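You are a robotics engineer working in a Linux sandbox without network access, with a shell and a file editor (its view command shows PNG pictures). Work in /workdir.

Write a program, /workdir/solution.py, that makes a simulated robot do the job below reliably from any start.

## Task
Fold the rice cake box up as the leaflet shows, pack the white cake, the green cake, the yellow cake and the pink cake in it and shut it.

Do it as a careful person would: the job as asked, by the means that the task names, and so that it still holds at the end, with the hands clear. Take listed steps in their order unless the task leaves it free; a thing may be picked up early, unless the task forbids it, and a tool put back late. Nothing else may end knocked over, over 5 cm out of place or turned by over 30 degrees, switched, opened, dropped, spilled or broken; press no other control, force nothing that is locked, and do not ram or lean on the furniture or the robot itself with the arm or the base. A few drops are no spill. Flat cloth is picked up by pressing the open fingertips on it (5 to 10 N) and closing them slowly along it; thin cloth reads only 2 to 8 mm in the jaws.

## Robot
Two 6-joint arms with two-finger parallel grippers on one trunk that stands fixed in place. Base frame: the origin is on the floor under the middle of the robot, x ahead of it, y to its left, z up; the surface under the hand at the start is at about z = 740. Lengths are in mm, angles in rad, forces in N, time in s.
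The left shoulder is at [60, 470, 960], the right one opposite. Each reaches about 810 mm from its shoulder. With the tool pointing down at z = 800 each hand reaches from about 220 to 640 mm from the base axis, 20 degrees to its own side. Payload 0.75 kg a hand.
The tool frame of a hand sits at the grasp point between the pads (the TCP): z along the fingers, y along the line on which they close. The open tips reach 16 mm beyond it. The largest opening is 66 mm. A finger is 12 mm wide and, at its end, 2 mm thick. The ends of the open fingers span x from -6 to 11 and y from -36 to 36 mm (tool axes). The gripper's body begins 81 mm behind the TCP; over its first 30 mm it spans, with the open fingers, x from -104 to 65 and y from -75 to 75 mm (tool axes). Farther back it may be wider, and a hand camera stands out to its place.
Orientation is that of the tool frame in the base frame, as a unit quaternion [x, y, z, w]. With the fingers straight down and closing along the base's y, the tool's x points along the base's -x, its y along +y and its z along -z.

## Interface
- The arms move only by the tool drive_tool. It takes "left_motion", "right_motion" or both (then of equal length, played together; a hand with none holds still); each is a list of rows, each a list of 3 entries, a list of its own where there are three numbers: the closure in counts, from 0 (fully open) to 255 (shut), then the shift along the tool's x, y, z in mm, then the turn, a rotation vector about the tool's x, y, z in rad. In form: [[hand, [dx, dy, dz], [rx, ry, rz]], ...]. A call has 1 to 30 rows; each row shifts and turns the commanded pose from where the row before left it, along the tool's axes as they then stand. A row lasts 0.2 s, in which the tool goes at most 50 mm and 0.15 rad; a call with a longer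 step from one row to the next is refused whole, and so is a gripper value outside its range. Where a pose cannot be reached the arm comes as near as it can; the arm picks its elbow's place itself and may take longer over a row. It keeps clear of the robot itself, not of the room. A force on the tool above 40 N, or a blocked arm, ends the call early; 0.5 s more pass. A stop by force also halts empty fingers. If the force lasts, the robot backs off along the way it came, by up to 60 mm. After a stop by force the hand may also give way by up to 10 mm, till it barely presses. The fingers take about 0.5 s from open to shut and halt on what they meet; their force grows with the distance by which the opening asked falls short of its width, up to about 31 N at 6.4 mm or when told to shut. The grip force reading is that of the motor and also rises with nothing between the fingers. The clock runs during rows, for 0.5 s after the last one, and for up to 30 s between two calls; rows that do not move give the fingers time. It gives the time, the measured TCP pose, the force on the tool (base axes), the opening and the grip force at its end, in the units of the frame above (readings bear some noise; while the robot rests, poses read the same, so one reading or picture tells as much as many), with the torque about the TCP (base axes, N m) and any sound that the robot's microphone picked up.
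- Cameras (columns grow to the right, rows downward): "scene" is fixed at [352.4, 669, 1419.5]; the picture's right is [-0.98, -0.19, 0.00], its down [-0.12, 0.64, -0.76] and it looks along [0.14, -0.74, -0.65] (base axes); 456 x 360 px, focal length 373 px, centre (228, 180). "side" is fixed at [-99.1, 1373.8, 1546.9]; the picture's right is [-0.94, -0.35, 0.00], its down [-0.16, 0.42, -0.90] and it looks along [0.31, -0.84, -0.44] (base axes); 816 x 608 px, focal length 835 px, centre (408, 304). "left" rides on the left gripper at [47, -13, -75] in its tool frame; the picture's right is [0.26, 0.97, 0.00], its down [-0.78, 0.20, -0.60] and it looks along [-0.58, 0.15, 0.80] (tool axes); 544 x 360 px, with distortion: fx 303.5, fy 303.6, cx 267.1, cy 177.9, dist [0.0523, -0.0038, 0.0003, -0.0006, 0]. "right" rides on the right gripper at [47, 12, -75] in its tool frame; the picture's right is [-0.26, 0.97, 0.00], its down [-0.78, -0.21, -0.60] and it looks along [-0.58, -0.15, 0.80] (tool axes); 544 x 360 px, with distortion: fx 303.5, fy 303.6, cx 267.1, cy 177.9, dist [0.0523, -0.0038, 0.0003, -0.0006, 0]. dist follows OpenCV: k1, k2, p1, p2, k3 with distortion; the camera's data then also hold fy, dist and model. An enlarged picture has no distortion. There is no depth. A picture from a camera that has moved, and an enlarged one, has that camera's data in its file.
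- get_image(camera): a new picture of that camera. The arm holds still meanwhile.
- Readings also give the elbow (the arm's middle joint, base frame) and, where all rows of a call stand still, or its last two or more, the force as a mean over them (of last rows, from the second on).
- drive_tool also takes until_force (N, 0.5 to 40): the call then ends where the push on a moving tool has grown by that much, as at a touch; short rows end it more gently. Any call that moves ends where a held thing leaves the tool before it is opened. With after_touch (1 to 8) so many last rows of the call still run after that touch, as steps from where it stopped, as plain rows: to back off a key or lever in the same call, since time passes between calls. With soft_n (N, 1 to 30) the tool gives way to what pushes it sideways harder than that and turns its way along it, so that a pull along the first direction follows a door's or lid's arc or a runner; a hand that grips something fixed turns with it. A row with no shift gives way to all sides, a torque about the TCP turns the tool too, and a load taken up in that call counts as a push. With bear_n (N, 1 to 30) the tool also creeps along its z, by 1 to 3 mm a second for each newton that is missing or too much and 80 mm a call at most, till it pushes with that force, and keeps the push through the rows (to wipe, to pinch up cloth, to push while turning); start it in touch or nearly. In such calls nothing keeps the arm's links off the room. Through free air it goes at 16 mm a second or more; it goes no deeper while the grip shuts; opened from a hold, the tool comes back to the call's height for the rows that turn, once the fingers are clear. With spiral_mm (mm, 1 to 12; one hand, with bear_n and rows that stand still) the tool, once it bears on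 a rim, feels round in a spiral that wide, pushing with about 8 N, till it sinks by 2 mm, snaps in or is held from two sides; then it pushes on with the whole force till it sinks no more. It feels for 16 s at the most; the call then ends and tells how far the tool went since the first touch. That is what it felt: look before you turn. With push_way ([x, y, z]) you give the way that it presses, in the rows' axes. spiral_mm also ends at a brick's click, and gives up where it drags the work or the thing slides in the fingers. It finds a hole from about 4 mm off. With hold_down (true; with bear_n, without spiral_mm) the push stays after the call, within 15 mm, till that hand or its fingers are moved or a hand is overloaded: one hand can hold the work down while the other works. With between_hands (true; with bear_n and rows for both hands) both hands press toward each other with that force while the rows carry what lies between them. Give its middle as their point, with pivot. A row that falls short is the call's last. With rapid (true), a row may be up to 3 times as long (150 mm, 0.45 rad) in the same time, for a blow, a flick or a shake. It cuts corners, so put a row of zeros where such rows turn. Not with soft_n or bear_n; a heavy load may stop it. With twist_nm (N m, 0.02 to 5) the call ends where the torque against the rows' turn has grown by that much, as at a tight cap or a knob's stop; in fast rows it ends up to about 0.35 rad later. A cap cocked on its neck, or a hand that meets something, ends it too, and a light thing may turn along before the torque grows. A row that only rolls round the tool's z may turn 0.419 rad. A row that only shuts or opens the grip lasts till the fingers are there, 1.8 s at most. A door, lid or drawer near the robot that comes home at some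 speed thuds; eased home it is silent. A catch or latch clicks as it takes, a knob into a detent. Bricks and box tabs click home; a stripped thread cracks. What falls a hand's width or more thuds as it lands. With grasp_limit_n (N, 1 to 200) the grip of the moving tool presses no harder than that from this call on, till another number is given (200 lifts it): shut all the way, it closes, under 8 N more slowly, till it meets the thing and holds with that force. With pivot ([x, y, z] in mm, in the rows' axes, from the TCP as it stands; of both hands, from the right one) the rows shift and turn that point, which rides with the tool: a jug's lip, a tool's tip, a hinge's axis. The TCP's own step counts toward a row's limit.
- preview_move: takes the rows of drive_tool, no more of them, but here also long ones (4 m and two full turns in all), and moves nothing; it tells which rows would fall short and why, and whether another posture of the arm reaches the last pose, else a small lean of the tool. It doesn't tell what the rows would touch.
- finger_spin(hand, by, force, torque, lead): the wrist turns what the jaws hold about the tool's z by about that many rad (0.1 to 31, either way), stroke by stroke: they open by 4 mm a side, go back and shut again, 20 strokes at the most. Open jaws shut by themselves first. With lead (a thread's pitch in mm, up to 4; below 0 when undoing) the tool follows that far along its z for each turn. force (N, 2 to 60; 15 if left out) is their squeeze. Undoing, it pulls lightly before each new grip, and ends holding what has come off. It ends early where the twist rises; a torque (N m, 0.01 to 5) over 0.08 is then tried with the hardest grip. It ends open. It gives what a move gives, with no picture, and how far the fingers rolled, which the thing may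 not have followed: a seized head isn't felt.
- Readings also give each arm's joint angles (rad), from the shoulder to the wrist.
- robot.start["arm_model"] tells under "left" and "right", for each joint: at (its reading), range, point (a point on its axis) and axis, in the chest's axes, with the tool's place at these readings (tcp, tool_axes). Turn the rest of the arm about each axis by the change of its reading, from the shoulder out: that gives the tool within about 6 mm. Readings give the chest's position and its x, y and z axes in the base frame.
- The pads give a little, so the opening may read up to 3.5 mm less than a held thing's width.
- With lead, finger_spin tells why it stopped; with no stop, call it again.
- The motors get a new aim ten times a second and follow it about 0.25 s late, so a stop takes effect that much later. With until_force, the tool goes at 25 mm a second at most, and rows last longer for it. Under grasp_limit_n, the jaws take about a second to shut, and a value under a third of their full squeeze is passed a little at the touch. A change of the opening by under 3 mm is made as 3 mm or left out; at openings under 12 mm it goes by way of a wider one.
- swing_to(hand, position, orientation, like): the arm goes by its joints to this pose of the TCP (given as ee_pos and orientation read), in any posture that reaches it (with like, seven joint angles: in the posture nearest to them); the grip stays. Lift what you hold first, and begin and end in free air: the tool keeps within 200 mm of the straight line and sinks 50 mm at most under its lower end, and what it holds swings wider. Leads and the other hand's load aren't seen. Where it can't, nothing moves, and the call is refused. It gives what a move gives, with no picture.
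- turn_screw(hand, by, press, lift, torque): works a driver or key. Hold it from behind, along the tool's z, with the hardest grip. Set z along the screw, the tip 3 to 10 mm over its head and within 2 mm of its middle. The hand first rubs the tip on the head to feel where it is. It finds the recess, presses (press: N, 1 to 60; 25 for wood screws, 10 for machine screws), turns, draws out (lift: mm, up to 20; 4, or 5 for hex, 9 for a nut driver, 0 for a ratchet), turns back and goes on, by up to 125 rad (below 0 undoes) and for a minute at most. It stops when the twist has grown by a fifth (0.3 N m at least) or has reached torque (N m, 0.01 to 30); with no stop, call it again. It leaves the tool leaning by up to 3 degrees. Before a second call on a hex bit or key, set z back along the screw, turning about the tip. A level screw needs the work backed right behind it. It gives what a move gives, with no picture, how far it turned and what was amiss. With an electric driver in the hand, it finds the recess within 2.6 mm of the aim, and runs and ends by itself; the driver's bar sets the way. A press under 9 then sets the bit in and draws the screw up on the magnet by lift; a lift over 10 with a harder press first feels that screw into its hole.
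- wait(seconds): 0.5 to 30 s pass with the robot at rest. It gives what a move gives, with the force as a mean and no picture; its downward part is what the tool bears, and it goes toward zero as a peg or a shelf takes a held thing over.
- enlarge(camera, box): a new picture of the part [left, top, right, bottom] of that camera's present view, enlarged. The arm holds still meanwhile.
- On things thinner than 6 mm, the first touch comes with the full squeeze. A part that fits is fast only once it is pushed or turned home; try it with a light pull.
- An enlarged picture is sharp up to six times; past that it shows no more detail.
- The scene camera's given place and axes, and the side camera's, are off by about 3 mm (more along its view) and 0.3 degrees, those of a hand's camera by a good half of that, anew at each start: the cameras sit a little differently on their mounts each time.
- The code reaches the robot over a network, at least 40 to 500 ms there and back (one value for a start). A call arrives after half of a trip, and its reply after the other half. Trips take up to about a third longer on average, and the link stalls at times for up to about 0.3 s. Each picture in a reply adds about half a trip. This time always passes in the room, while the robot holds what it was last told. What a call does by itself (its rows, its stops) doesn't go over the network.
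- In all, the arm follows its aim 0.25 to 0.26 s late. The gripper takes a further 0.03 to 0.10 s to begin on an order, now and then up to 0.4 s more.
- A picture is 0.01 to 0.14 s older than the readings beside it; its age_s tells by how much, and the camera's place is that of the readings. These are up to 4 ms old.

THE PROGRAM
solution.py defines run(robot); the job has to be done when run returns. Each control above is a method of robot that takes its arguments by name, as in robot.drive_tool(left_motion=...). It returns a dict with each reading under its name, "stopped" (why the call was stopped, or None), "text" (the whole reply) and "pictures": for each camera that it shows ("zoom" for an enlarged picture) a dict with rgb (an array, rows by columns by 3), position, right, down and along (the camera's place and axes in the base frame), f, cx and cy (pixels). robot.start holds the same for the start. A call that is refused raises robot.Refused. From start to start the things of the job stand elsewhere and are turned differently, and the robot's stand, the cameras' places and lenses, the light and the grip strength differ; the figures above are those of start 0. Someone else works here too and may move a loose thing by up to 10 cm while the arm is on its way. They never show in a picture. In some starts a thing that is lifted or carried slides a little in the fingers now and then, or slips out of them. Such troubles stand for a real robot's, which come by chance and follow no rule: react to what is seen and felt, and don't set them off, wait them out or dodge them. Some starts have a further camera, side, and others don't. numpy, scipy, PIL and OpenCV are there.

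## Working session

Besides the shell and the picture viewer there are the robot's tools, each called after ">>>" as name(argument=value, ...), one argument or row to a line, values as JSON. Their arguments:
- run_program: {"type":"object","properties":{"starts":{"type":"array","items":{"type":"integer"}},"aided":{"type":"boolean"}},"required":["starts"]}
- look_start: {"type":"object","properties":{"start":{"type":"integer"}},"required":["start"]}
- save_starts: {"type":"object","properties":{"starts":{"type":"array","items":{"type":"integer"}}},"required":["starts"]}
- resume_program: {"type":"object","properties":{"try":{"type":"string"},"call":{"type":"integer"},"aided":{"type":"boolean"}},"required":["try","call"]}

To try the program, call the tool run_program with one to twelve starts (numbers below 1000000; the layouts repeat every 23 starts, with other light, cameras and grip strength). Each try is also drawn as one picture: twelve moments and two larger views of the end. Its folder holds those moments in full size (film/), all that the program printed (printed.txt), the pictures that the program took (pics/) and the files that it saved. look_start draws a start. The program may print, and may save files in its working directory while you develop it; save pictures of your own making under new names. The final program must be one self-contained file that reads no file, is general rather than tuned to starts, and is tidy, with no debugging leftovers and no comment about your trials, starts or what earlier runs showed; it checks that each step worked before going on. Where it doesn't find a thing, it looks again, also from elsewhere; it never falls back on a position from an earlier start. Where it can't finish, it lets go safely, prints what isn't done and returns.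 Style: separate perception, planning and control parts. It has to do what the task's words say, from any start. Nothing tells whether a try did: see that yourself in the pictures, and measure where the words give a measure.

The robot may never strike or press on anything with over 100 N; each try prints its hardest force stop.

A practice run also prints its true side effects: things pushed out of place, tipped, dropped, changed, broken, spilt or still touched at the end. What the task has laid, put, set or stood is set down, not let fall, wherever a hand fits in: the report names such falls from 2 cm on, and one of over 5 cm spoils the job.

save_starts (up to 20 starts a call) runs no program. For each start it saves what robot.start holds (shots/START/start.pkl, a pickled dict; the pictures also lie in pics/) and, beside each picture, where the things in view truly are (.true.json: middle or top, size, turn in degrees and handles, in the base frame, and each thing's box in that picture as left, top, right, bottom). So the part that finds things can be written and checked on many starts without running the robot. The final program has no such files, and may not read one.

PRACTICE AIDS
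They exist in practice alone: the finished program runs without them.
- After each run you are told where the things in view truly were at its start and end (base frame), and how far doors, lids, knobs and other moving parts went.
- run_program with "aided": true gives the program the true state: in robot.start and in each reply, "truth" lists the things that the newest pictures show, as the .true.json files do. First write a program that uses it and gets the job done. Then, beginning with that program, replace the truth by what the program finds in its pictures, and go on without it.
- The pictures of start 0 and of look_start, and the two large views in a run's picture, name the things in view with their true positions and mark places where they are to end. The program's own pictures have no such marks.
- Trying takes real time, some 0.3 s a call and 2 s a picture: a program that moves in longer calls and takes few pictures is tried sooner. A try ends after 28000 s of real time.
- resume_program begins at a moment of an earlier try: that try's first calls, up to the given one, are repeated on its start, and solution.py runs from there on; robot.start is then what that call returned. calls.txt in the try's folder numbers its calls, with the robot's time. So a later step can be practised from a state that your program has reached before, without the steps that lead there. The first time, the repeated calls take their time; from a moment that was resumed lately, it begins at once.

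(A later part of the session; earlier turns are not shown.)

```bash
cd /workdir; cat src/p2_perception.py
```

```text
# ======================================================================================
# Perception
# ======================================================================================

LIT = 3.9
Fit = namedtuple("Fit", "state covariance agree seen")
Match = namedtuple("Match", "panel local normal target reach noise weight")


class Cake(namedtuple("Cake", "x y yaw floor score")):
    @property
    def frame(self):
        return frame(turn(UP, self.yaw), (self.x, self.y, self.floor))


class Picture:
    """A camera picture as redness, blueness and brightness, all on a log scale."""

    def __init__(self, name, data, q=None):
        self.name, self.q = name, q
        self.focal = vec(data["f"], data.get("fy", data["f"]))
        self.centre = vec(data["cx"], data["cy"]) - 0.5
        self.distortion = data.get("dist", np.zeros(5))
        R = np.column_stack([data["right"], data["down"], data["along"]])
        self.nominal = self.pose = frame(Rotation.from_matrix(R).as_matrix(), data["position"])
        rgb = cv2.GaussianBlur(data["rgb"].astype("f4"), (0, 0), 0.7) + 12
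        self.colour = np.log(np.dstack([rgb[..., 0] / rgb[..., 1], rgb[..., 2] / rgb[..., 1], rgb.mean(axis=2)]))
        self.size = vec(*rgb.shape[1::-1])

    @property
    def eye(self):
        return self.pose[:3, 3]

    def project(self, points):
        """Pixels of the points; those behind or far beside the lens land outside the picture."""
        p = (points - self.eye) @ self.pose[:3, :3]
        depth = np.maximum(p[..., 2], 1e-3)
        x, y = np.clip(p[..., 0] / depth, -3, 3), np.clip(p[..., 1] / depth, -3, 3)
        r2 = np.minimum(x * x + y * y, 4)
        k1, k2, p1, p2, _ = self.distortion
        gain = 1 + k1 * r2 + k2 * r2 * r2
        return self.centre + self.focal * np.stack([x * gain + 2 * p1 * x * y + p2 * (r2 + 2 * x * x),
                                                    y * gain + p1 * (r2 + 2 * y * y) + 2 * p2 * x * y], axis=-1)

    def covers(self, pixels, border=4):
        return np.all((pixels > border) & (pixels < self.size - 1 - border), axis=-1)

    def shadow(self, points, z):
        """Where the rays through the points meet the level z."""
        rays = points - self.eye
        return (self.eye + rays * ((z - self.eye[2]) / np.minimum(rays[:, 2], -1e-3))[:, None])[:, :2]

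    def from_above(self, image, centre, half, step, z):
        """The image laid onto the level z, on a grid of 2 * half + 1 cells indexed by x and y."""
        x, y = np.meshgrid(*(c + step * np.arange(-half, half + 1) for c in centre[:2]), indexing="ij")
        return sample(image, self.project(np.dstack([x, y, np.full(x.shape, z)])))


def sample(image, pixels):
    """The image at a two-dimensional array of pixels, zero outside it."""
    return cv2.remap(image.astype("f4", copy=False), pixels.astype("f4"), None, cv2.INTER_LINEAR)


def block(start, size=6):
    return slice(start, start + size)


class Tracker:
    """Kalman filter over the box's pose, its hinge angles and the errors of the cameras and arms.

    It is fed with the box's edges as the pictures show them. Each arm has errors in its joint
    readings, its camera mount and its foot, and a small one that changes with the posture.
    """

    BOX, ANGLES = block(0), block(6, 14)
    FIXED = {"scene": block(20), "side": block(26)}
    OFFSET, MOUNT, FOOT, LOCAL = ({"left": block(32 + i), "right": block(56 + i)} for i in (0, 6, 12, 18))
    LOCAL_SPREAD = vec(1.2, 1.2, 1.2, 0.005, 0.005, 0.005)

    def __init__(self, arms):
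        self.arms, self.postures = arms, {}
        self.state, spread = np.zeros(80), np.full(80, 0.002)
        spread[self.BOX] = 30, 30, 0.2, 0.001, 0.001, 0.2
        for part in self.FIXED.values():
            spread[part] = 3, 3, 4, 0.005, 0.005, 0.005
        for hand in HANDS:
            spread[self.OFFSET[hand]] = 0.02, 0.015, 0.02, 0.05, 0.04, 0.05
            spread[self.MOUNT[hand]] = 1.3, 1.3, 1.3, 0.003, 0.003, 0.003
            spread[self.FOOT[hand]] = 2, 2, 2, 0.004, 0.004, 0.002
            spread[self.LOCAL[hand]] = self.LOCAL_SPREAD
        self.covariance = np.diag(spread ** 2)

    @property
    def box(self):
        x = self.state
        return frame(rotation([x[3], x[4], 0]) @ rotation([0, 0, x[5]]), x[:3] + TABLE * UP)

    @property
    def angles(self):
        return dict(zip(HINGES, np.degrees(self.state[self.ANGLES])))

    @property
    def frames(self):
        return panel_frames(self.box, self.angles)

    def assume(self, index, value, spread):
        self.covariance[index, :] = self.covariance[:, index] = 0
        self.state[index], self.covariance[index, index] = value, spread ** 2

    def assume_place(self, place, mm, degrees):
        self.assume(0, place[0], mm)
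        self.assume(1, place[1], mm)
        self.assume(5, np.radians(place[2]), np.radians(degrees))

    def assume_angle(self, name, angle, spread):
        self.assume(self.ANGLES.start + HINGES.index(name), np.radians(angle), np.radians(spread))

    def loosen(self, mm, degrees):
        """Allows for the box having shifted and turned, and for its raised panels having given a little."""
        spread = np.zeros(len(self.state))
        spread[[0, 1, 5]] = mm, mm, np.radians(degrees)
        spread[self.ANGLES] = np.radians(1.5) * (np.abs(self.state[self.ANGLES]) > np.radians(2))
        self.covariance += np.diag(spread ** 2)

    def note_posture(self, hand, q):
        """Forgets the arm's posture-bound error as far as the posture has changed."""
        moved = np.linalg.norm((q - self.postures.get(hand, q)) * vec(1.5, 1.5, 1.5, 0.7, 0.7, 0.7))
        kept, part = np.exp(-moved / 0.7), self.LOCAL[hand]
        self.state[part] *= kept
        self.covariance[part, :] *= kept
        self.covariance[:, part] *= kept
        self.covariance[part, part] += np.diag(self.LOCAL_SPREAD ** 2 * (1 - kept ** 2))
        self.postures[hand] = q

    def foot(self, hand):
        x = self.state[self.FOOT[hand]]
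        return frame(np.eye(3), x[:3]) @ about(rotation(x[3:]), self.arms[hand].shoulder)

    def tool(self, hand, q):
        """Where the tool truly is at these joint readings."""
        offset, local = self.state[self.OFFSET[hand]], self.state[self.LOCAL[hand]]
        return self.foot(hand) @ self.arms[hand].forward(q + offset) @ nudge(local)

    def readings(self, hand, tool, bend):
        """The joint readings at which the tool truly is there, or as near as it can come."""
        arm = self.arms[hand]
        T = inverse(self.foot(hand)) @ tool @ inverse(nudge(self.state[self.LOCAL[hand]]))
        q = wrap(arm.solve(T[:3, 3], T[:3, :3], bend)[0] - self.state[self.OFFSET[hand]])
        return np.clip(q, arm.limits[:, 0] + 0.02, arm.limits[:, 1] - 0.02)

    def place(self, picture):
        """Corrects the picture's camera pose; gives the camera's twist for each state entry."""
        moves, name = np.zeros((len(self.state), 6)), picture.name
        if name in self.FIXED:
            lens = self.FIXED[name]
            picture.pose = picture.nominal @ nudge(self.state[lens])
        else:
            arm, lens, tool = self.arms[name], self.MOUNT[name], self.tool(name, picture.q)
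            picture.pose = tool @ inverse(arm.forward(picture.q)) @ picture.nominal @ nudge(self.state[lens])
            _, points, directions = arm.chain(picture.q + self.state[self.OFFSET[name]])
            moves[self.OFFSET[name]] = np.hstack([np.cross(points, directions), directions])
            moves[self.FOOT[name]] = twists(np.eye(3), arm.shoulder)
            moves[self.LOCAL[name]] = twists(tool[:3, :3], tool[:3, 3])
        moves[lens] = twists(picture.pose[:3, :3], picture.eye)
        return moves

    def jacobian(self, picture, frames, panel, points, normal):
        """The points' pixels, and how far each state entry moves them along the normals."""
        moves = -self.place(picture)
        moves[self.BOX] = twists(np.eye(3), frames[0, :3, 3])
        for row, (T, name) in enumerate(zip(frames[1:], HINGES), self.ANGLES.start):
            axis = T[:3, :3] @ PANELS[name].axis
            moves[row] = np.r_[np.cross(apply(T, PANELS[name].pivot), axis), axis]
        pixels = picture.project(points)
        slope = np.stack([dot(picture.project(points + 0.1 * d) - pixels, normal) / 0.1 for d in np.eye(3)], axis=1)
        J = np.hstack([slope, np.cross(points, slope)]) @ moves.T
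        J[:, self.ANGLES] *= MOVED_BY[panel]
        return pixels, J

    def match(self, picture, frames, limit):
        """Looks for each expected edge across itself; gives the finds and how many could be seen."""
        self.place(picture)
        edges = silhouette(picture.eye, frames)
        pixels = picture.project(edges.point)
        tangent = picture.project(edges.point + edges.along) - pixels
        scale = picture.focal[0] / np.maximum((edges.point - picture.eye) @ picture.pose[:3, 2], 1)
        usable = picture.covers(pixels) & (np.linalg.norm(tangent, axis=1) > 0.25 * scale)
        if usable.sum() < 5:
            return None, 0
        edges = Silhouette(*(a[usable] for a in edges))
        pixels, tangent, scale = pixels[usable], unit(tangent[usable]), scale[usable]
        normal = tangent[:, ::-1] * vec(-1, 1)
        normal *= np.sign(dot(normal, picture.project(edges.point + edges.across) - pixels))[:, None]
        J = self.jacobian(picture, frames, edges.panel, edges.point, normal)[1]
        reach = np.clip(3 * np.sqrt(dot(J @ self.covariance, J)) + 1.5, 2.5, limit)
        offset, strength, lit = strongest_edges(picture, pixels, tangent, normal, reach, edges.on_table)
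        noise = np.hypot(0.5, np.where(edges.on_table, 0.3, 1.2) * scale)
        weight = np.where(edges.on_table, 1, 0.5 if limit < 15 else 0.1)
        found = (edges.panel, edges.local, normal, pixels + normal * offset[:, None], reach, noise, weight)
        return Match(*(a[strength > 1] for a in found)), float(weight[lit].sum())

    def fit(self, pictures, rounds=7):
        """The update that these pictures would give; the filter itself is left as it was."""
        prior, prior_weight = self.state.copy(), np.linalg.inv(self.covariance)
        for limit in np.maximum(2.5, 50 * 0.55 ** np.arange(rounds)):
            frames = self.frames
            matches, seen = zip(*(self.match(picture, frames, limit) for picture in pictures))
            for iteration in range(3):
                weight, pull, agree = prior_weight.copy(), prior_weight @ (self.state - prior), 0.0
                frames = self.frames
                for picture, m in zip(pictures, matches):
                    if m is None or len(m.panel) < 5:
                        continue
                    points = apply_each(frames[m.panel], m.local)
                    pixels, J = self.jacobian(picture, frames, m.panel, points, m.normal)
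                    miss = dot(pixels - m.target, m.normal)
                    spread = np.maximum(m.noise, m.reach / 4 * 0.65 ** iteration)
                    trust = 0.5 * m.weight / (1 + (miss / spread) ** 2) ** 2 / spread ** 2
                    weight += (J.T * trust) @ J
                    pull += (J.T * trust) @ miss
                    agree += m.weight[np.abs(miss) < 1.5 * m.noise].sum()
                self.state = self.state - np.linalg.solve(weight, pull)
        covariance = np.linalg.inv(weight)
        state, self.state = self.state, prior
        return Fit(state, (covariance + covariance.T) / 2, agree, sum(seen))

    def update(self, pictures, guesses=({},)):
        """Takes in the pictures if the box is where it is expected.

        Each guess maps hinges to an angle and its spread; the one that fits best is taken.
        """
        state, covariance, fits = self.state, self.covariance, []
        for guess in guesses:
            self.state, self.covariance = state.copy(), covariance.copy()
            for name, (angle, spread) in guess.items():
                self.assume_angle(name, angle, spread)
            fits.append(self.fit(pictures))
        best = max(fits, key=lambda fit: fit.agree - 0.4 * fit.seen)
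        good = best.agree >= max(25, 0.45 * best.seen)
        self.state, self.covariance = best[:2] if good else (state, covariance)
        for picture in pictures:
            self.place(picture)
        return good


def strongest_edges(picture, pixels, tangent, normal, reach, on_table):
    """Offset and strength of the best edge along each normal, and whether the place is lit.

    Card is redder than the table; against other card only its brightness differs.
    """
    width = 3 if reach.max() > 6 else 2
    offsets = np.arange(-np.ceil(reach.max()) - width, np.ceil(reach.max()) + width + 0.1)
    lines = pixels[:, None] + normal[:, None] * offsets[None, :, None]
    profile = sum(sample(picture.colour, lines + tangent[:, None] * side) for side in (-2, 0, 2)) / 3
    sums = np.cumsum(np.pad(profile, ((0, 0), (1, 0), (0, 0))), axis=1)
    at = np.arange(width, len(offsets) - width)
    offsets = offsets[at]
    inner, outer = (sums[:, at] - sums[:, at - width]) / width, (sums[:, at + width + 1] - sums[:, at + 1]) / width
    lit = (inner[..., 2] > LIT) & (outer[..., 2] > LIT) & picture.covers(lines[:, at], width)
    step = inner - outer
    strength = lit * np.where(on_table[:, None], step[..., 0] / 0.05, np.abs(step[..., 2]) / 0.08)
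    nearness = (1 - 0.35 * np.abs(offsets) / reach[:, None]) * (np.abs(offsets) <= reach[:, None])
    best, rows = np.argmax(np.minimum(strength, 3 + 0.1 * strength) * nearness, axis=1), np.arange(len(pixels))
    for _ in range(3):
        best = np.clip(best, 1, len(offsets) - 2)
        before, here, after = (strength[rows, best + i] for i in (-1, 0, 1))
        peak = offsets[best] + np.clip(0.5 * (after - before) / np.maximum(2 * here - before - after, 1e-6), -1, 1)
        best = best + np.argmax([before, here + 1e-6, after], axis=0) - 1
    return peak, here, lit[:, len(offsets) // 2]


def search_box(pictures, angles, centre, reach, headings, step=4.0):
    """The place within reach of centre where the box's outline best fits the pictures."""
    size, cells = int(350 / step), int(reach / step)
    slopes = []
    for picture in pictures:
        colour = picture.from_above(picture.colour, centre, size + cells, step, TABLE)
        lit = ndimage.binary_erosion(colour[..., 2] > LIT, iterations=2)
        slope = -np.dstack(np.gradient(cv2.GaussianBlur(colour[..., 0], (0, 0), 0.8))) * lit[..., None]
        slope /= np.maximum(np.linalg.norm(slope, axis=2, keepdims=True), 0.03)
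        slopes.append(cv2.GaussianBlur(slope.astype("f4"), (0, 0), 0.8))
    finds = []
    for heading in headings:
        frames, score = panel_frames(on_table(*centre[:2], heading), angles), 0
        for picture, slope in zip(pictures, slopes):
            edges = silhouette(picture.eye, frames)
            at, ahead, out = (picture.shadow(edges.point + d, TABLE) for d in (0, edges.along, edges.across))
            normal = unit(ahead - at)[:, ::-1] * vec(-1, 1)
            normal *= np.sign(dot(normal, out - at))[:, None]
            cell = np.round((at - centre[:2]) / step).astype(int) + size
            keep = edges.on_table & np.all((cell >= 0) & (cell <= 2 * size), axis=1)
            template = np.zeros((2 * size + 1, 2 * size + 1, 2), "f4")
            np.add.at(template, tuple(cell[keep].T), normal[keep])
            score = score + cv2.matchTemplate(slope, template, cv2.TM_CCORR)
        cell = vec(*np.unravel_index(score.argmax(), score.shape))
        finds.append((score.max(), *(centre[:2] + (cell - cells) * step), heading))
    return vec(*max(finds)[1:])


def table_colour(picture, frames):
    """The colour of the table round the box, or None where too little of it shows."""
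    edges = silhouette(picture.eye, frames)
    pixels = picture.project((edges.point + 15 * edges.across)[edges.on_table])
    pixels = pixels[picture.covers(pixels)].astype(int)
    colours = picture.colour[pixels[:, 1], pixels[:, 0]]
    colours = colours[colours[:, 2] > LIT + 0.4]
    return np.median(colours, axis=0) if len(colours) >= 50 else None


def bare_table(picture, table):
    """The pixels that show the table."""
    red, blue, light = np.moveaxis(cv2.GaussianBlur(picture.colour, (0, 0), 1.0) - table, 2, 0)
    mask = ((np.abs(red) < 0.04) & (np.abs(blue) < 0.055) & (light > -0.6) & (light < 0.3)).astype("u1")
    mask = cv2.morphologyEx(mask, cv2.MORPH_OPEN, np.ones((5, 5), "u1"))
    return cv2.morphologyEx(mask, cv2.MORPH_CLOSE, np.ones((3, 3), "u1"))


def cake_evidence(picture, table, name):
    """+1 where a pixel has the cake's colour, -1 where it has not, 0 where it is too dark to tell."""
    red, blue, _ = np.moveaxis(picture.colour - table, 2, 0)
    member = {
        "white": (blue > 0.025) & (red > 0.0) & (red < 0.19) & (red < 0.06 + 2 * blue),
        "green": (blue < -0.13) & (red < 0.07),
        "yellow": (red > 0.09) & (blue < -0.06 - 1.3 * red),
        "pink": (red > 0.21) & (blue > 0.05) & (red < 0.25 + 2.2 * blue),
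    }[name]
    lit = picture.colour[..., 2] > (LIT + 0.4 if name == "white" else LIT)
    return np.where(member, 1.0, -1.0) * lit


def cake_template(picture, centre, yaw, top, step, size):
    """A cake's outline as the camera sees it at the level of its top: +1 within, -1 round it."""
    radius = 4.0
    corners = np.array(list(itertools.product((-0.5, 0.5), (-0.5, 0.5), (-1, 0))))
    corners = corners * (vec(*CAKE_SIZE) - 2 * radius) - radius * UP
    points = picture.shadow(corners @ turn(UP, yaw).T + vec(*centre[:2], top), top)
    hull = cv2.convexHull(np.round(((points - centre[:2]) / step + size)[:, ::-1] * 16).clip(-1e5, 1e5).astype("i4"))
    outside = cv2.fillConvexPoly(np.ones((2 * size + 1, 2 * size + 1), "u1"), hull, 0, shift=4)
    depth = radius - (cv2.distanceTransform(outside, cv2.DIST_L2, 5) + 0.5 * outside) * step
    within, around = depth > 0, (depth <= 0) & (depth > -12)
    return (within / within.sum() - around / max(around.sum(), 1)).astype("f4") / 2


def search_cake(views, name, centre, floor, reach, step, yaws):
    """The cake's best place near centre in views of (picture, table colour); its score is 1 at most."""
    size, cells, top = int(80 / step), int(reach / step), floor + CAKE_SIZE[2]
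    maps = [picture.from_above(cake_evidence(picture, table, name), centre, size + cells, step, top)
            for picture, table in views]
    finds = []
    for yaw in yaws:
        scores = np.array([
            cv2.matchTemplate(evidence, cake_template(picture, centre, yaw, top, step, size), cv2.TM_CCORR)
            for (picture, _), evidence in zip(views, maps)])
        cell = np.unravel_index(scores.sum(axis=0).argmax(), scores.shape[1:])
        each = scores[:, cell[0], cell[1]]
        finds.append((each.sum(), Cake(*(centre[:2] + (vec(*cell) - cells) * step), yaw, floor, each.max())))
    return max(finds)[1]


class Room:
    """The obstacles on the table: whatever no picture shows to be clear, and the robot's stand."""

    CORNER, CELL, SHAPE = vec(0, -700, TABLE), 10.0, (95, 140, 40)
    EDGE = 210.0

    def __init__(self):
        self.cells = self.CORNER + self.CELL * np.moveaxis(np.indices(self.SHAPE, "f4"), 0, -1)
        self.heights = np.zeros(self.SHAPE[:2])
        self.measure([])

    def carve(self, views, frames, cakes):
        """Finds the height of every place from views of (picture, table colour) of the flat blank."""
        levels = self.cells[:, :, ::2]
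        clear = np.zeros(levels.shape[:3], bool)
        for picture, table in views:
            pixels = picture.project(levels).reshape(len(levels), -1, 2)
            clear |= (sample(bare_table(picture, table), pixels) > 0.9).reshape(clear.shape)
        heights = np.where(clear.any(axis=2), clear.argmax(axis=2), levels.shape[2]) * 2 * self.CELL
        ground = self.cells[:, :, 0]
        from_blank = apply(inverse(frames[0]), ground.reshape(-1, 3))
        blank = sum(in_polygon(panel.outline, from_blank) for panel in PANELS.values()).reshape(heights.shape)
        heights[ndimage.binary_dilation(blank) | (ground[..., 0] < self.EDGE)] = 0
        heights *= ndimage.binary_opening(heights > 0, np.ones((3, 3)))
        board = np.linalg.norm(ground[..., :2] - np.mean([cake[:2] for cake in cakes], axis=0), axis=2) < 185
        self.heights = np.where(board, np.minimum(heights, BOARD_THICKNESS + 8), heights)
        self.measure(cakes)

    def measure(self, cakes):
        """Works out the distance from every cell to the nearest obstacle."""
        solid = self.cells[..., 2] < TABLE + self.heights[..., None]
        solid |= np.all((self.cells >= STAND_LOW - 4) & (self.cells <= STAND_HIGH), axis=-1)
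        for cake in cakes:
            near = np.linalg.norm(self.cells[..., :2] - cake[:2], axis=-1) < 32
            solid |= near & (self.cells[..., 2] < cake.floor + CAKE_SIZE[2])
        self.distance = ndimage.distance_transform_edt(~solid, sampling=self.CELL).astype("f4")

    def clearance(self, points):
        cells = np.moveaxis((points - self.CORNER) / self.CELL, -1, 0)
        return ndimage.map_coordinates(self.distance, cells, order=1, mode="nearest") - 2

    def raised(self, x, y):
        return self.heights[tuple(np.round((vec(x, y) - self.CORNER[:2]) / self.CELL).astype(int))] > 0


class Eyes:
    """Takes pictures and finds the box and the cakes in them."""

    def __init__(self, link, tracker):
        self.link, self.tracker = link, tracker
        start = link.reading["pictures"]
        self.fixed = {name: Picture(name, start[name]) for name in Tracker.FIXED if name in start}
        self.mounts = {hand: inverse(tracker.arms[hand].forward(link.joints(hand))) @ Picture(hand, start[hand]).pose
                       for hand in HANDS}
        self.table = {}

    def picture(self, name, centre=None, half=300.0):
        """A new picture; a fixed camera's is enlarged round centre, if that is given."""
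        if name in self.fixed and centre is not None:
            whole = self.fixed[name]
            depth = max((centre - whole.eye) @ whole.pose[:3, 2], 1)
            extent = whole.size * min(0.5, whole.focal[0] * half / depth / whole.size[0])
            middle = np.clip(whole.project(centre), extent, whole.size - extent)
            box = [int(round(v)) for v in (*(middle - extent), *(middle + extent))]
            picture = Picture(name, self.link.call("enlarge", camera=name, box=box)["pictures"]["zoom"])
        else:
            picture = Picture(name, self.link.call("get_image", camera=name)["pictures"][name])
        if name in HANDS:
            picture.q = self.link.joints(name)
            self.tracker.note_posture(name, picture.q)
        self.tracker.place(picture)
        return picture

    def pictures(self, names, half=300.0):
        centre = edge_points(self.tracker.frames).mean(axis=0)
        return [self.picture(name, centre, half) for name in names]

    def track(self, pictures, guesses=({},)):
        """Follows the box into these pictures; tells whether it was found."""
        if not self.tracker.update(pictures, guesses):
            return False
        for picture in pictures:
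            colour = table_colour(picture, self.tracker.frames)
            if colour is not None:
                self.table.setdefault(picture.name, []).append(colour)
        return True

    def search(self, pictures, centre, reach, headings, guesses=({},)):
        """Finds the box anew; tells whether it was found."""
        before = place_of(self.tracker.box)
        angles = {**self.tracker.angles, **{name: angle for name, (angle, _) in guesses[0].items()}}
        self.tracker.assume_place(search_box(pictures, angles, centre, reach, headings), 6, 2)
        found = self.track(pictures, guesses)
        if not found:
            self.tracker.assume_place(before, 10, 4)
        return found

    def views(self, pictures):
        """The pictures whose camera's table colour is known, each with that colour."""
        for picture in pictures:
            self.tracker.place(picture)
        return [(p, np.median(self.table[p.name], axis=0)) for p in pictures if p.name in self.table]

    def find_cake(self, name, pictures, centre, reach, floor_at):
        """The cake within reach of centre, or None; floor_at(x, y) tells what it would lie on."""
        views, centre = self.views(pictures), vec(*centre[:2])
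        cake = search_cake(views, name, centre, floor_at(*centre), reach, 3.0, (0, 30, 60))
        for reach, step, yaws in ((24, 2.0, np.arange(-45, 45, 9)), (6, 1.0, np.arange(-9, 10, 3))):
            cake = search_cake(views, name, vec(*cake[:2]), floor_at(*cake[:2]), reach, step, cake.yaw + yaws)
        return cake if cake.score > 0.5 else None
```

```bash
cd /workdir; cat src/p3_planning.py
```

```text
# ======================================================================================
# Planning: the ways to work the box, in its own frame
# ======================================================================================

Aim = namedtuple("Aim", "tip R gap load", defaults=(OPEN, np.zeros(6)))
Aim.__doc__ = "The middle between the fingertips, the tool's axes, the opening asked and the wrench to exert."


def pressing(force, at=np.zeros(3)):
    """The wrench of a downward force that acts this far from the middle between the fingertips."""
    return np.r_[-force * UP, np.cross(at, -force * UP)]


def carried(aim, T):
    R = T[:3, :3]
    return Aim(apply(T, aim.tip), R @ aim.R, aim.gap, np.r_[R @ aim.load[:3], R @ aim.load[3:]])


def shifted(aim, shift):
    return aim._replace(tip=aim.tip + shift)


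def backed(aim, distance):
    return shifted(aim, -distance * aim.R[:, 2])


def flipped(R, flip):
    return R * vec(flip, flip, 1)


def aim_of(tool):
    return Aim(apply(tool, TIP), tool[:3, :3])


def tool_of(aim, flip=1):
    return frame(flipped(aim.R, flip), aim.tip - aim.R @ TIP)


def ray(angle):
    """A direction in the u-z plane, counted from the front upwards."""
    return vec(-cosd(angle), sind(angle))


class Crease:
    def __init__(self, u, v, out, width):
        self.hinge, self.out, self.width = vec(u, v, CARD / 2), out, width

    def ray(self, angle):
        return cosd(angle) * self.out + sind(angle) * UP

    def tool(self, lean):
        return axes(-self.ray(90 + lean), self.ray(lean))

    def pinch(self, angle, radius, gap):
        return Aim(self.hinge + radius * self.ray(angle), self.tool(angle - 90), gap)

    def way_in(self, angle):
        """Over the standing panel, close to its edge, and round it."""
        return [self.pinch(angle, radius, 42.0) for radius in (82, 59, 26)]


FRONT_WALL = Crease(-78.3, 10, -U, 49.3)


class Way:
    """One way of doing a task. keys holds some aims of each hand that it uses, from its approach on."""

    flips = bends = (1, -1)
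    keys = {}


class Straddle(Way):
    """One finger stands on the card beside a crease while the other raises the panel by its edge."""

    CREASES = {
        "left side": Crease(0, 86.5, V, 49.3), "right side": Crease(0, -86.5, -V, 49.3),
        "left wing": Crease(221, 82, V, 41.6), "right wing": Crease(221, -82, -V, 41.6),
        "flap": Crease(283.5, 0, U, 40.8),
    }
    SPLAY = 4.5

    @classmethod
    def ways(cls, name, angles):
        return [cls(hand, cls.CREASES[name], angles[name]) for hand in HANDS]

    def __init__(self, hand, crease, angle):
        self.crease, self.angle, self.flat = crease, angle, angle < 9
        width = crease.width
        self.depth = min(16, 60 - width) if self.flat else min(width + 2, 61 - width * cosd(angle))
        self.span = self.depth + width * cosd(angle)
        self.edge = max(width * sind(angle), 4)
        self.level = -3.1 if angle < 30 else 0.0
        self.keys = {hand: [self.over(max(62, self.edge + 28))]
                     + [self.aim(lean, span, OPEN) for lean, span in ((-4, 66), (12, 58), (25, 45), (38, 30))]}

    def aim(self, lean, span, gap, press=0.0, share=1.0):
        """The hand leaning about its standing finger, which takes the press as far as share says."""
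        half = span / 2 * self.crease.ray(lean)
        stand = self.crease.hinge - self.depth * self.crease.out + CARD / 2 * UP
        return Aim(stand + half, self.crease.tool(lean), gap, pressing(press, -(0.4 if lean < 0 else share) * half))

    def over(self, height):
        wide = np.clip(self.depth - 10, 0, 10) * self.crease.out
        return shifted(self.aim(self.level, OPEN, OPEN), height * UP + wide)

    def limit(self, lean):
        """The fold at which the panel's edge meets the standing finger."""
        face = lean + self.SPLAY
        sine = (self.depth * cosd(face) - CARD / 2 * sind(face) - 1.2) / self.crease.width
        return 90 + face + np.degrees(np.arcsin(np.clip(sine, -1, 1)))

    def gap_at(self, fold, lean):
        return (self.depth * sind(fold) + CARD / 2 * (1 + cosd(fold))) / sind(fold - lean)

    def fold_at(self, gap, lean):
        out, up = gap * cosd(lean) - self.depth, CARD / 2 + gap * sind(lean)
        by_tip = np.degrees(np.arctan2(up, out) + np.arcsin(min(1, CARD / 2 / np.hypot(out, up))))
        if by_tip > 90 + lean + self.SPLAY:
            return min(by_tip, self.limit(lean))
        cosine = (gap - self.depth * cosd(lean)) / self.crease.width
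        return lean + self.SPLAY + np.degrees(np.arccos(np.clip(cosine, -1, 1)))


def spring_back(fold):
    """Where a panel comes to rest after this fold."""
    return max(0.0, 0.61 * (fold - 17))


class EarRoll(Way):
    """The hand pinches an ear from above and rolls it round its crease."""

    @classmethod
    def ways(cls, name, angles):
        return [cls(hand, name, angles) for hand in HANDS]

    def __init__(self, hand, name, angles):
        ear, side = PANELS[name], 1 if name.startswith("left") else -1
        wall = panel_frames(np.eye(4), angles)[NAMES.index(ear.parent)]
        self.hinge = apply(wall, ear.pivot + side * 116.5 * V)
        self.up, self.out, self.inward = side * wall[:3, 1], np.sign(ear.pivot[0]) * wall[:3, 0], wall[:3, 2]
        self.angle = angles[name]
        self.keys = {hand: [self.aim(self.angle, 36.0, 48)] + [self.aim(a) for a in np.linspace(self.angle, 165, 5)]}

    def aim(self, angle, gap=0.0, height=0.0):
        along, across = (cosd(a) * self.out + sind(a) * self.inward for a in (angle, angle + 90))
        return Aim(self.hinge + 45 * along + height * self.up, axes(-self.up, across), gap)


class FrontRoll(Way):
    """The left hand holds the box by its left wall while the right rolls the front wall up and over."""

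    flips = (1,)
    WALL = Crease(10, 86.5, V, 49.3)
    FOOT, TOP, INNER = vec(-81.8, 1.5), vec(-81.8, 50.5), vec(-74.7, 50.5)

    @classmethod
    def ways(cls, angles):
        return [cls(angles["left side"])]

    def __init__(self, wall_angle):
        self.way_in = self.WALL.way_in(wall_angle)
        self.over = self.lifter((-198, 70))
        self.keys = {"left": self.way_in + [self.hold(0), self.hold(8)],
                     "right": [self.over, self.lifter((-190, 9)), self.raising(49), *self.curling()[3::4],
                               self.entering()[0], self.entering()[4], self.clamp(0), backed(self.clamp(-2), 70)]}

    def hold(self, tilt):
        """The left hand's aim with the front of the box raised by this angle."""
        return carried(self.WALL.pinch(90, 26, 0.0), about(turn(V, tilt), vec(81.5, 0, 0)))

    @staticmethod
    def jaws(point, lean, gap, finger, pitch, v):
        """The right hand with the tip of its front (-1) or back (+1) finger at this point of the u-z plane."""
        across = vec(cosd(lean), 0, sind(lean))
        along = vec(sind(lean), 0, -cosd(lean)) * cosd(pitch) + V * sind(pitch)
        tip = vec(point[0], v, point[1] + 5.5 * sind(pitch))
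        return Aim(tip - finger * gap / 2 * across, axes(along, -across), gap)

    def lifter(self, point, lean=10.0, gap=OPEN):
        return self.jaws(point, lean, gap, -1, 17, -42)

    def tucker(self, point, lean, gap, press=0.0):
        return self.jaws(point + vec(3, 0), lean, gap, 1, 21, -45)._replace(load=pressing(press))

    def raising(self, angle):
        """The edge of the three front panels rides on the front finger."""
        lean, gap = np.interp(angle, (31, 61), (10, 24)), np.interp(angle, (37, 61), (OPEN, 46))
        edge = self.FOOT + 105 * ray(angle) + CARD / 2 * ray(angle - 90)
        return self.lifter(edge - (30 - angle / 25) * ray(85.5 - lean), lean, gap)

    def curling(self):
        """The front finger goes round the three creases, one after the other."""
        points = [self.FOOT + 78 * ray(a) for a in (70, 78, 86, 94)]
        points += [self.TOP + r * ray(a) for a, r in ((120, 31), (135, 33), (150, 36), (165, 39))]
        points += [self.INNER + r * ray(a) for a, r in ((180, 34), (195, 35), (205, 36))]
        return [self.lifter(point, 24, 46.0) for point in points]

    def leaving(self):
        points = (-42, 52), (-50, 68), (-75, 80), (-110, 76), (-145, 72), (-150, 115)
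        return [self.lifter(point, 24, 46.0) for point in points]

    def entering(self):
        """The back finger pushes the curled panels over and comes to lie on the inner wall."""
        stages = (((-145, 118), 22, 50), ((-145, 72), 22, 50), ((-110, 74), 23, 56), ((-82, 77), 25, 60),
                  ((-58, 75), 25, 60), ((-44, 64), 25, 62))
        return [self.tucker(*stage) for stage in stages] + [self.tucking(180, 22, 0, slack=7)]

    def tucking(self, angle, lean, press, slack=2):
        """The back finger on the inner wall at this angle, the front finger just outside the front wall."""
        point = self.INNER + 39 * ray(angle) + CARD / 2 * ray(angle - 90)
        return self.tucker(point, lean, (point[0] + 83.3 + slack) / cosd(lean), press)

    def clamp(self, lean, press=0.0):
        return self.tucker((-70, 15), lean, 13.0, press)._replace(gap=0.0)


class TipBack(Way):
    """A hand takes the front wall and tips the empty box onto its back, which creases the back wall."""

    @classmethod
    def ways(cls, angles):
        return [cls(hand) for hand in HANDS]

    def __init__(self, hand):
        self.way_in = FRONT_WALL.way_in(90)
        self.keys = {hand: self.way_in + [self.aim(angle) for angle in (25, 50, 75, 97)]}

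    def aim(self, angle, press=0.0):
        tipped = about(turn(V, max(angle - 92, 0)), vec(130.7, 0, 0)) @ about(turn(V, min(angle, 92)), vec(81.5, 0, 1.5))
        return carried(FRONT_WALL.pinch(90, 26, 0.0), tipped)._replace(load=pressing(press))


class Slide(Way):
    """A hand moves the box along a route: by its front wall once that is locked, else by pressing its base."""

    def __init__(self, hand, locked, moves):
        on_base = Aim(vec(10, 0, CARD), axes(-UP, V))
        self.way_in = FRONT_WALL.way_in(90) if locked else [shifted(on_base, height * UP) for height in (80, 12, 0)]
        self.keys = {hand: self.way_in + [carried(self.way_in[-1], move) for move in moves]
                     + [carried(self.way_in[0], moves[-1])]}


GRIP_HEIGHT = 13.0
SLOTS = {"white": (36, 33.5), "green": (-21, 33.5), "yellow": (36, -33.5), "pink": (-21, -33.5)}


def cake_grip(centre, yaw, pitch):
    """Open jaws round a cake whose underside has this middle, leaning forward by pitch."""
    ahead = vec(cosd(yaw), sind(yaw), 0)
    return Aim(centre + GRIP_HEIGHT * UP, axes(ahead * sind(pitch) - UP * cosd(pitch), np.cross(UP, ahead)))


class Pick(Way):
    """The right hand takes a cake by two opposite faces; the aims are in the cake's frame."""

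    flips = bends = (1,)

    def __init__(self, yaw, pitch):
        self.pitch, self.grip = pitch, cake_grip(np.zeros(3), yaw, pitch)
        self.keys = {"right": [backed(self.grip, 70), self.grip, shifted(self.grip, 50 * UP)]}


class Place(Way):
    """The right hand sets cakes into their slots."""

    flips = bends = (1,)
    PITCHES = 13, 20, 27, 34, 41

    @classmethod
    def ways(cls, names, angles):
        return [cls(names, pitch) for pitch in cls.PITCHES[1:-1]]

    def __init__(self, names, pitch):
        self.pitch = pitch
        self.keys = {"right": [self.aim(name, height) for name in names for height in (66, 0)]}

    def aim(self, name, height, gap=0.0):
        return cake_grip(vec(*SLOTS[name], CARD + height), 0, self.pitch)._replace(gap=gap)


class Closing(Way):
    """The left hand folds the lid forward from behind; the right stops the box, then tucks the flap in."""

    flips = (1,)
    PITCH = 50.0

    @classmethod
    def ways(cls, angles):
        return [cls(angles["back"], angles["lid"])]

    def __init__(self, back, lid):
        self.back, self.lid = back, lid
        start = self.corner(back, lid)
        self.over, self.behind = self.pusher(start + vec(40, 90)), self.pusher(start + vec(28, 0))
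        self.keys = {
            "left": [self.over, self.behind, self.raising()[-2], self.on_lid(70, 22, 44), self.on_lid(90, 84, 50),
                     self.away()[-1]],
            "right": [self.tucker(point) for point in ((-110, 100), (-87, 36), (-80, 125), (-50, 55), (-120, 150))],
        }

    @staticmethod
    def lid_point(back, lid, radius, off=CARD / 2):
        """The point of the lid's outer face at this distance from its crease, in the u-z plane."""
        turned = 180 - back - lid
        return vec(81.5, CARD / 2) + 49.2 * ray(180 - back) + radius * ray(turned) + off * ray(turned + 90)

    def flap_point(self, lid, flap, radius):
        turned = 90 - lid - flap
        return self.lid_point(90, lid, 152.8, 0) + radius * ray(turned) + CARD / 2 * ray(turned + 90)

    def corner(self, back, lid=0.0):
        """Where the upper finger's tip is while the finger's back bears the lid's far crease."""
        return self.lid_point(back, lid, 152.8) - 28 * ray(180 - self.PITCH - 24)

    def pusher(self, point, press=0.0):
        """The open left hand with the tip of its upper finger at this point of the u-z plane."""
        across = vec(-sind(self.PITCH), 0, cosd(self.PITCH))
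        along = vec(-cosd(self.PITCH), 0, -sind(self.PITCH)) * cosd(25) - V * sind(25)
        return Aim(vec(point[0], 0, point[1]) - OPEN / 2 * across, axes(along, -across), OPEN, pressing(press))

    @staticmethod
    def tucker(point, press=0.0):
        return Aim(vec(point[0], 0, point[1]), axes(vec(cosd(30), 0, -sind(30)), V), OPEN, pressing(press))

    def on_lid(self, back, lid, radius, press=0.0):
        return self.pusher(self.lid_point(back, lid, radius), press)

    def raising(self):
        stages = np.linspace((self.back, self.lid), (75, 0), 5)
        return [self.pusher(self.corner(*stage)) for stage in stages] + [self.on_lid(68, 22, 120)]

    def away(self):
        return [self.pusher(self.lid_point(90, 84, 50) + shift) for shift in ((25, 25), (100, 120))]


# ======================================================================================
# Planning: postures, room to work in, and free moves
# ======================================================================================

Posture = namedtuple("Posture", "flip bend")
Plan = namedtuple("Plan", "margin index way postures")
TYPICAL = {**dict.fromkeys(HINGES, 0.0), "left side": 80, "right side": 80, "left wing": 60, "right wing": 60,
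           "flap": 25, "back": 30}
FINGERTIP_BALLS = np.array([(0, y, 12, 4) for y in (-34, 0, 34)], float)
CAKE_BALLS = np.array([(x, y, 14, 16) for x in (-12, 12) for y in (-12, 12)], float)


def viewpoint(mount, eye, target):
    """The aim at which a hand's camera is at eye and looks at target."""
    along = unit(target - eye)
    right = unit(np.cross(along, UP))
    return aim_of(frame(np.column_stack([right, np.cross(along, right), along]), eye) @ inverse(mount))


def ball_centres(tcp, R, balls):
    return tcp[..., None, :] + balls[:, :3] @ np.swapaxes(R, -1, -2)


class Planner:
    """Judges aims by their margin: the least of the reach, joint travel and clearance to spare."""

    ENOUGH, COMFORT, AMPLE = 7.0, 14.0, 22.0
    GRID = vec(14, 14, 6)

    def __init__(self, tracker, room):
        self.tracker, self.room = tracker, room

    def reach(self, hand, aims, frames, posture):
        """The margin of these aims in each of the frames, and the joint angles in degrees."""
        arm, R = self.tracker.arms[hand], frames[:, None, :3, :3]
        tools = np.array([tool_of(aim, posture.flip) for aim in aims])
        tcp, R = (R @ tools[:, :3, 3:])[..., 0] + frames[:, None, :3, 3], R @ tools[:, :3, :3]
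        q, spare, forearm = arm.solve(tcp, R, posture.bend)
        q = np.degrees(np.unwrap(wrap(q - self.tracker.state[Tracker.OFFSET[hand]]), axis=1))
        low, high = np.degrees(arm.limits.T)
        travel = (np.minimum(q - low, high - q) - vec(4, 2, 4, 6, 5, 6)) * vec(2, 3, 2, 2, 2, 2)
        margin = np.minimum.reduce([travel.min(axis=2), 2 * (spare - 3), 2 * (np.abs(q[..., 4]) - 11)]).min(axis=1)
        near = margin > -10
        balls = ball_centres(tcp[near], R[near], HAND_BALLS)
        clear = self.room.clearance(balls) - HAND_BALLS[:, 3]
        clear[..., 4:] = np.minimum(clear[..., 4:], balls[..., 4:, 2] - TABLE - HAND_BALLS[4:, 3])
        clear = np.minimum(clear.min(axis=2), self.room.clearance(forearm[near]) - 40).min(axis=1, initial=self.AMPLE)
        margin[near] = np.minimum(margin[near], clear)
        return margin, q

    def apart(self, way, frames):
        """How far the two wrists are from crossing each other."""
        if len(way.keys) < 2:
            return np.full(len(frames), self.AMPLE)
        left, right = (np.array([backed(aim, 216).tip for aim in way.keys[hand]]) @ frames[:, 1, :3].T for hand in HANDS)
        return left.min(axis=0) - right.max(axis=0) - 30

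    def margins(self, ways, frames):
        """The margin of the best way in each of the frames."""
        def best(way, hand, part):
            return np.max([self.reach(hand, way.keys[hand], part, Posture(flip, bend))[0]
                           for flip in way.flips for bend in way.bends], axis=0)

        return np.concatenate([
            np.max([np.min([best(way, hand, part) for hand in way.keys] + [self.apart(way, part)], axis=0)
                    for way in ways], axis=0)
            for part in np.array_split(frames, len(frames) // 2000 + 1)])

    def choose(self, ways, T):
        """The best of the ways in this frame, with a posture for each of its hands."""
        plans = []
        for index, way in enumerate(ways):
            margin, strain, postures = self.apart(way, T[None])[0], 0.0, {}
            for hand, aims in way.keys.items():
                options = []
                for posture in itertools.starmap(Posture, itertools.product(way.flips, way.bends)):
                    spare, q = self.reach(hand, aims, T[None], posture)
                    cost = np.abs(q[0]).mean(axis=0) @ vec(0, 0, 0, 0.02, 0, 0.01) + 4 * (posture.bend < 0)
                    options.append((spare[0] - cost, spare[0], cost, posture))
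                _, spare, cost, postures[hand] = max(options)
                margin, strain = min(margin, spare), strain + cost
            plans.append((margin - strain, Plan(margin, index, way, postures)))
        return max(plans, key=lambda plan: plan[0])[1]

    def free_places(self):
        """A grid of places round the present one, and the steps that it takes to slide the box to each."""
        here = place_of(self.tracker.box)
        places = here + self.GRID * (np.moveaxis(np.indices((47, 47, 51)), 0, -1) - (23, 23, 25))
        outline = edge_points(panel_frames(np.eye(4), self.tracker.angles))[::4]
        shoulders = np.array([arm.shoulder[:2] for arm in self.tracker.arms.values()])
        stretch = np.linalg.norm(places[..., None, :2] - shoulders, axis=-1).min(axis=-1)
        balance = places[..., 0] + np.minimum(0, 80 * cosd(places[..., 2]))
        start = 23, 23, 25
        free = (stretch <= max(560, stretch[start])) & (balance >= min(250, balance[start]))
        clear = np.zeros(free.shape)
        for k in range(free.shape[2]):
            frames = on_table(*places[:, :, k][free[:, :, k]].T)
            points = outline @ np.swapaxes(frames[:, :3, :3], 1, 2) + frames[:, None, :3, 3]
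            clear[:, :, k][free[:, :, k]] = self.room.clearance(points).min(axis=1)
        free &= clear >= min(12, clear[start] - 1)
        steps, front = np.full(free.shape, np.inf), np.zeros(free.shape, bool)
        front[start] = True
        for count in itertools.count():
            steps[front] = count
            front = ndimage.maximum_filter(front, 3) & free & np.isinf(steps)
            if not front.any():
                return places, steps

    def route(self, agenda):
        """Places to slide the box through, to where the first task and as many as may be of the next can be done."""
        places, steps = self.free_places()
        cells = np.argwhere(np.isfinite(steps))
        score = -0.7 * steps[tuple(cells.T)]
        for count, ways in enumerate(agenda):
            margin = self.margins(ways, on_table(*places[tuple(cells.T)].T))
            good = margin >= (self.COMFORT if count else min(self.COMFORT, margin.max() - 2))
            if not good.any():
                break
            cells, score = cells[good], (score + margin * 0.8 ** count)[good]
        goal, start = cells[score.argmax()], np.argwhere(steps == 0)[0]
        path, length = [goal], int(steps[tuple(goal)])
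        for count in range(length - 1, -1, -1):
            options = np.argwhere(steps == count)
            options = options[np.abs(options - path[-1]).max(axis=1) <= 1]
            path.append(options[np.linalg.norm(options - start - (goal - start) * count / length, axis=1).argmin()])
        route = places[tuple(np.array(path[::-1]).T)]
        route[1:-1] = (route[:-2] + route[1:-1] + route[2:]) / 3
        return route

    def passage(self, hand, start, goal, laden):
        """Tool frames from one set of joint readings to another, raised over whatever lies between."""
        count = int(np.abs(goal - start).max() / 0.08) + 2
        tools = np.array([self.tracker.tool(hand, q) for q in np.linspace(start, goal, count)])
        balls = np.vstack([HAND_BALLS, CAKE_BALLS if laden else FINGERTIP_BALLS])
        lifts = np.arange(0, 200, 6.0)
        points = ball_centres(tools[:, :3, 3], tools[:, :3, :3], balls) + lifts[:, None, None, None] * UP
        box = cKDTree(face_points(self.tracker.frames)).query(points, distance_upper_bound=60)[0]
        clear = (np.minimum.reduce([box, self.room.clearance(points), points[..., 2] - TABLE]) - balls[:, 3]).min(axis=2)
        blocked = clear < np.minimum(12, clear.max(axis=0) - 1)
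        raised = tools.copy()
        raised[:, 2, 3] += ndimage.maximum_filter1d(((lifts + 6)[:, None] * blocked).max(axis=0), 3)
        return [*raised, tools[-1]]

    def tour(self, hand, mount, start, count):
        """High views of the blank from postures that differ as much as may be."""
        arm, side, views = self.tracker.arms[hand], 1 if hand == "left" else -1, []
        for u, azimuth, elevation, distance in itertools.product((-80, 50, 180), range(-60, 61, 30), (42, 60, 78), (290, 370)):
            target = apply(self.tracker.box, u * U)
            ahead = turn(UP, azimuth) @ unit((target - arm.shoulder) * vec(1, 1, 0))
            aim = viewpoint(mount, target + distance * (sind(elevation) * UP - cosd(elevation) * ahead), target)
            margin, q = self.reach(hand, [aim], np.eye(4)[None], Posture(1, 1))
            x, y, z = aim.tip
            if margin[0] > self.COMFORT and z > TABLE + 150 and x < 480 and side * (y - 90) > -90 and y < 430:
                views.append((np.radians(q[0, 0]), aim))
        postures, chosen = [start], []
        while views and len(chosen) < count:
            novelty = [min(np.linalg.norm((q - seen) * vec(2, 2, 2, 1, 1, 0.6)) for seen in postures) for q, _ in views]
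            q, aim = views.pop(int(np.argmax(novelty)))
            postures.append(q)
            chosen.append(aim)
        return chosen
```

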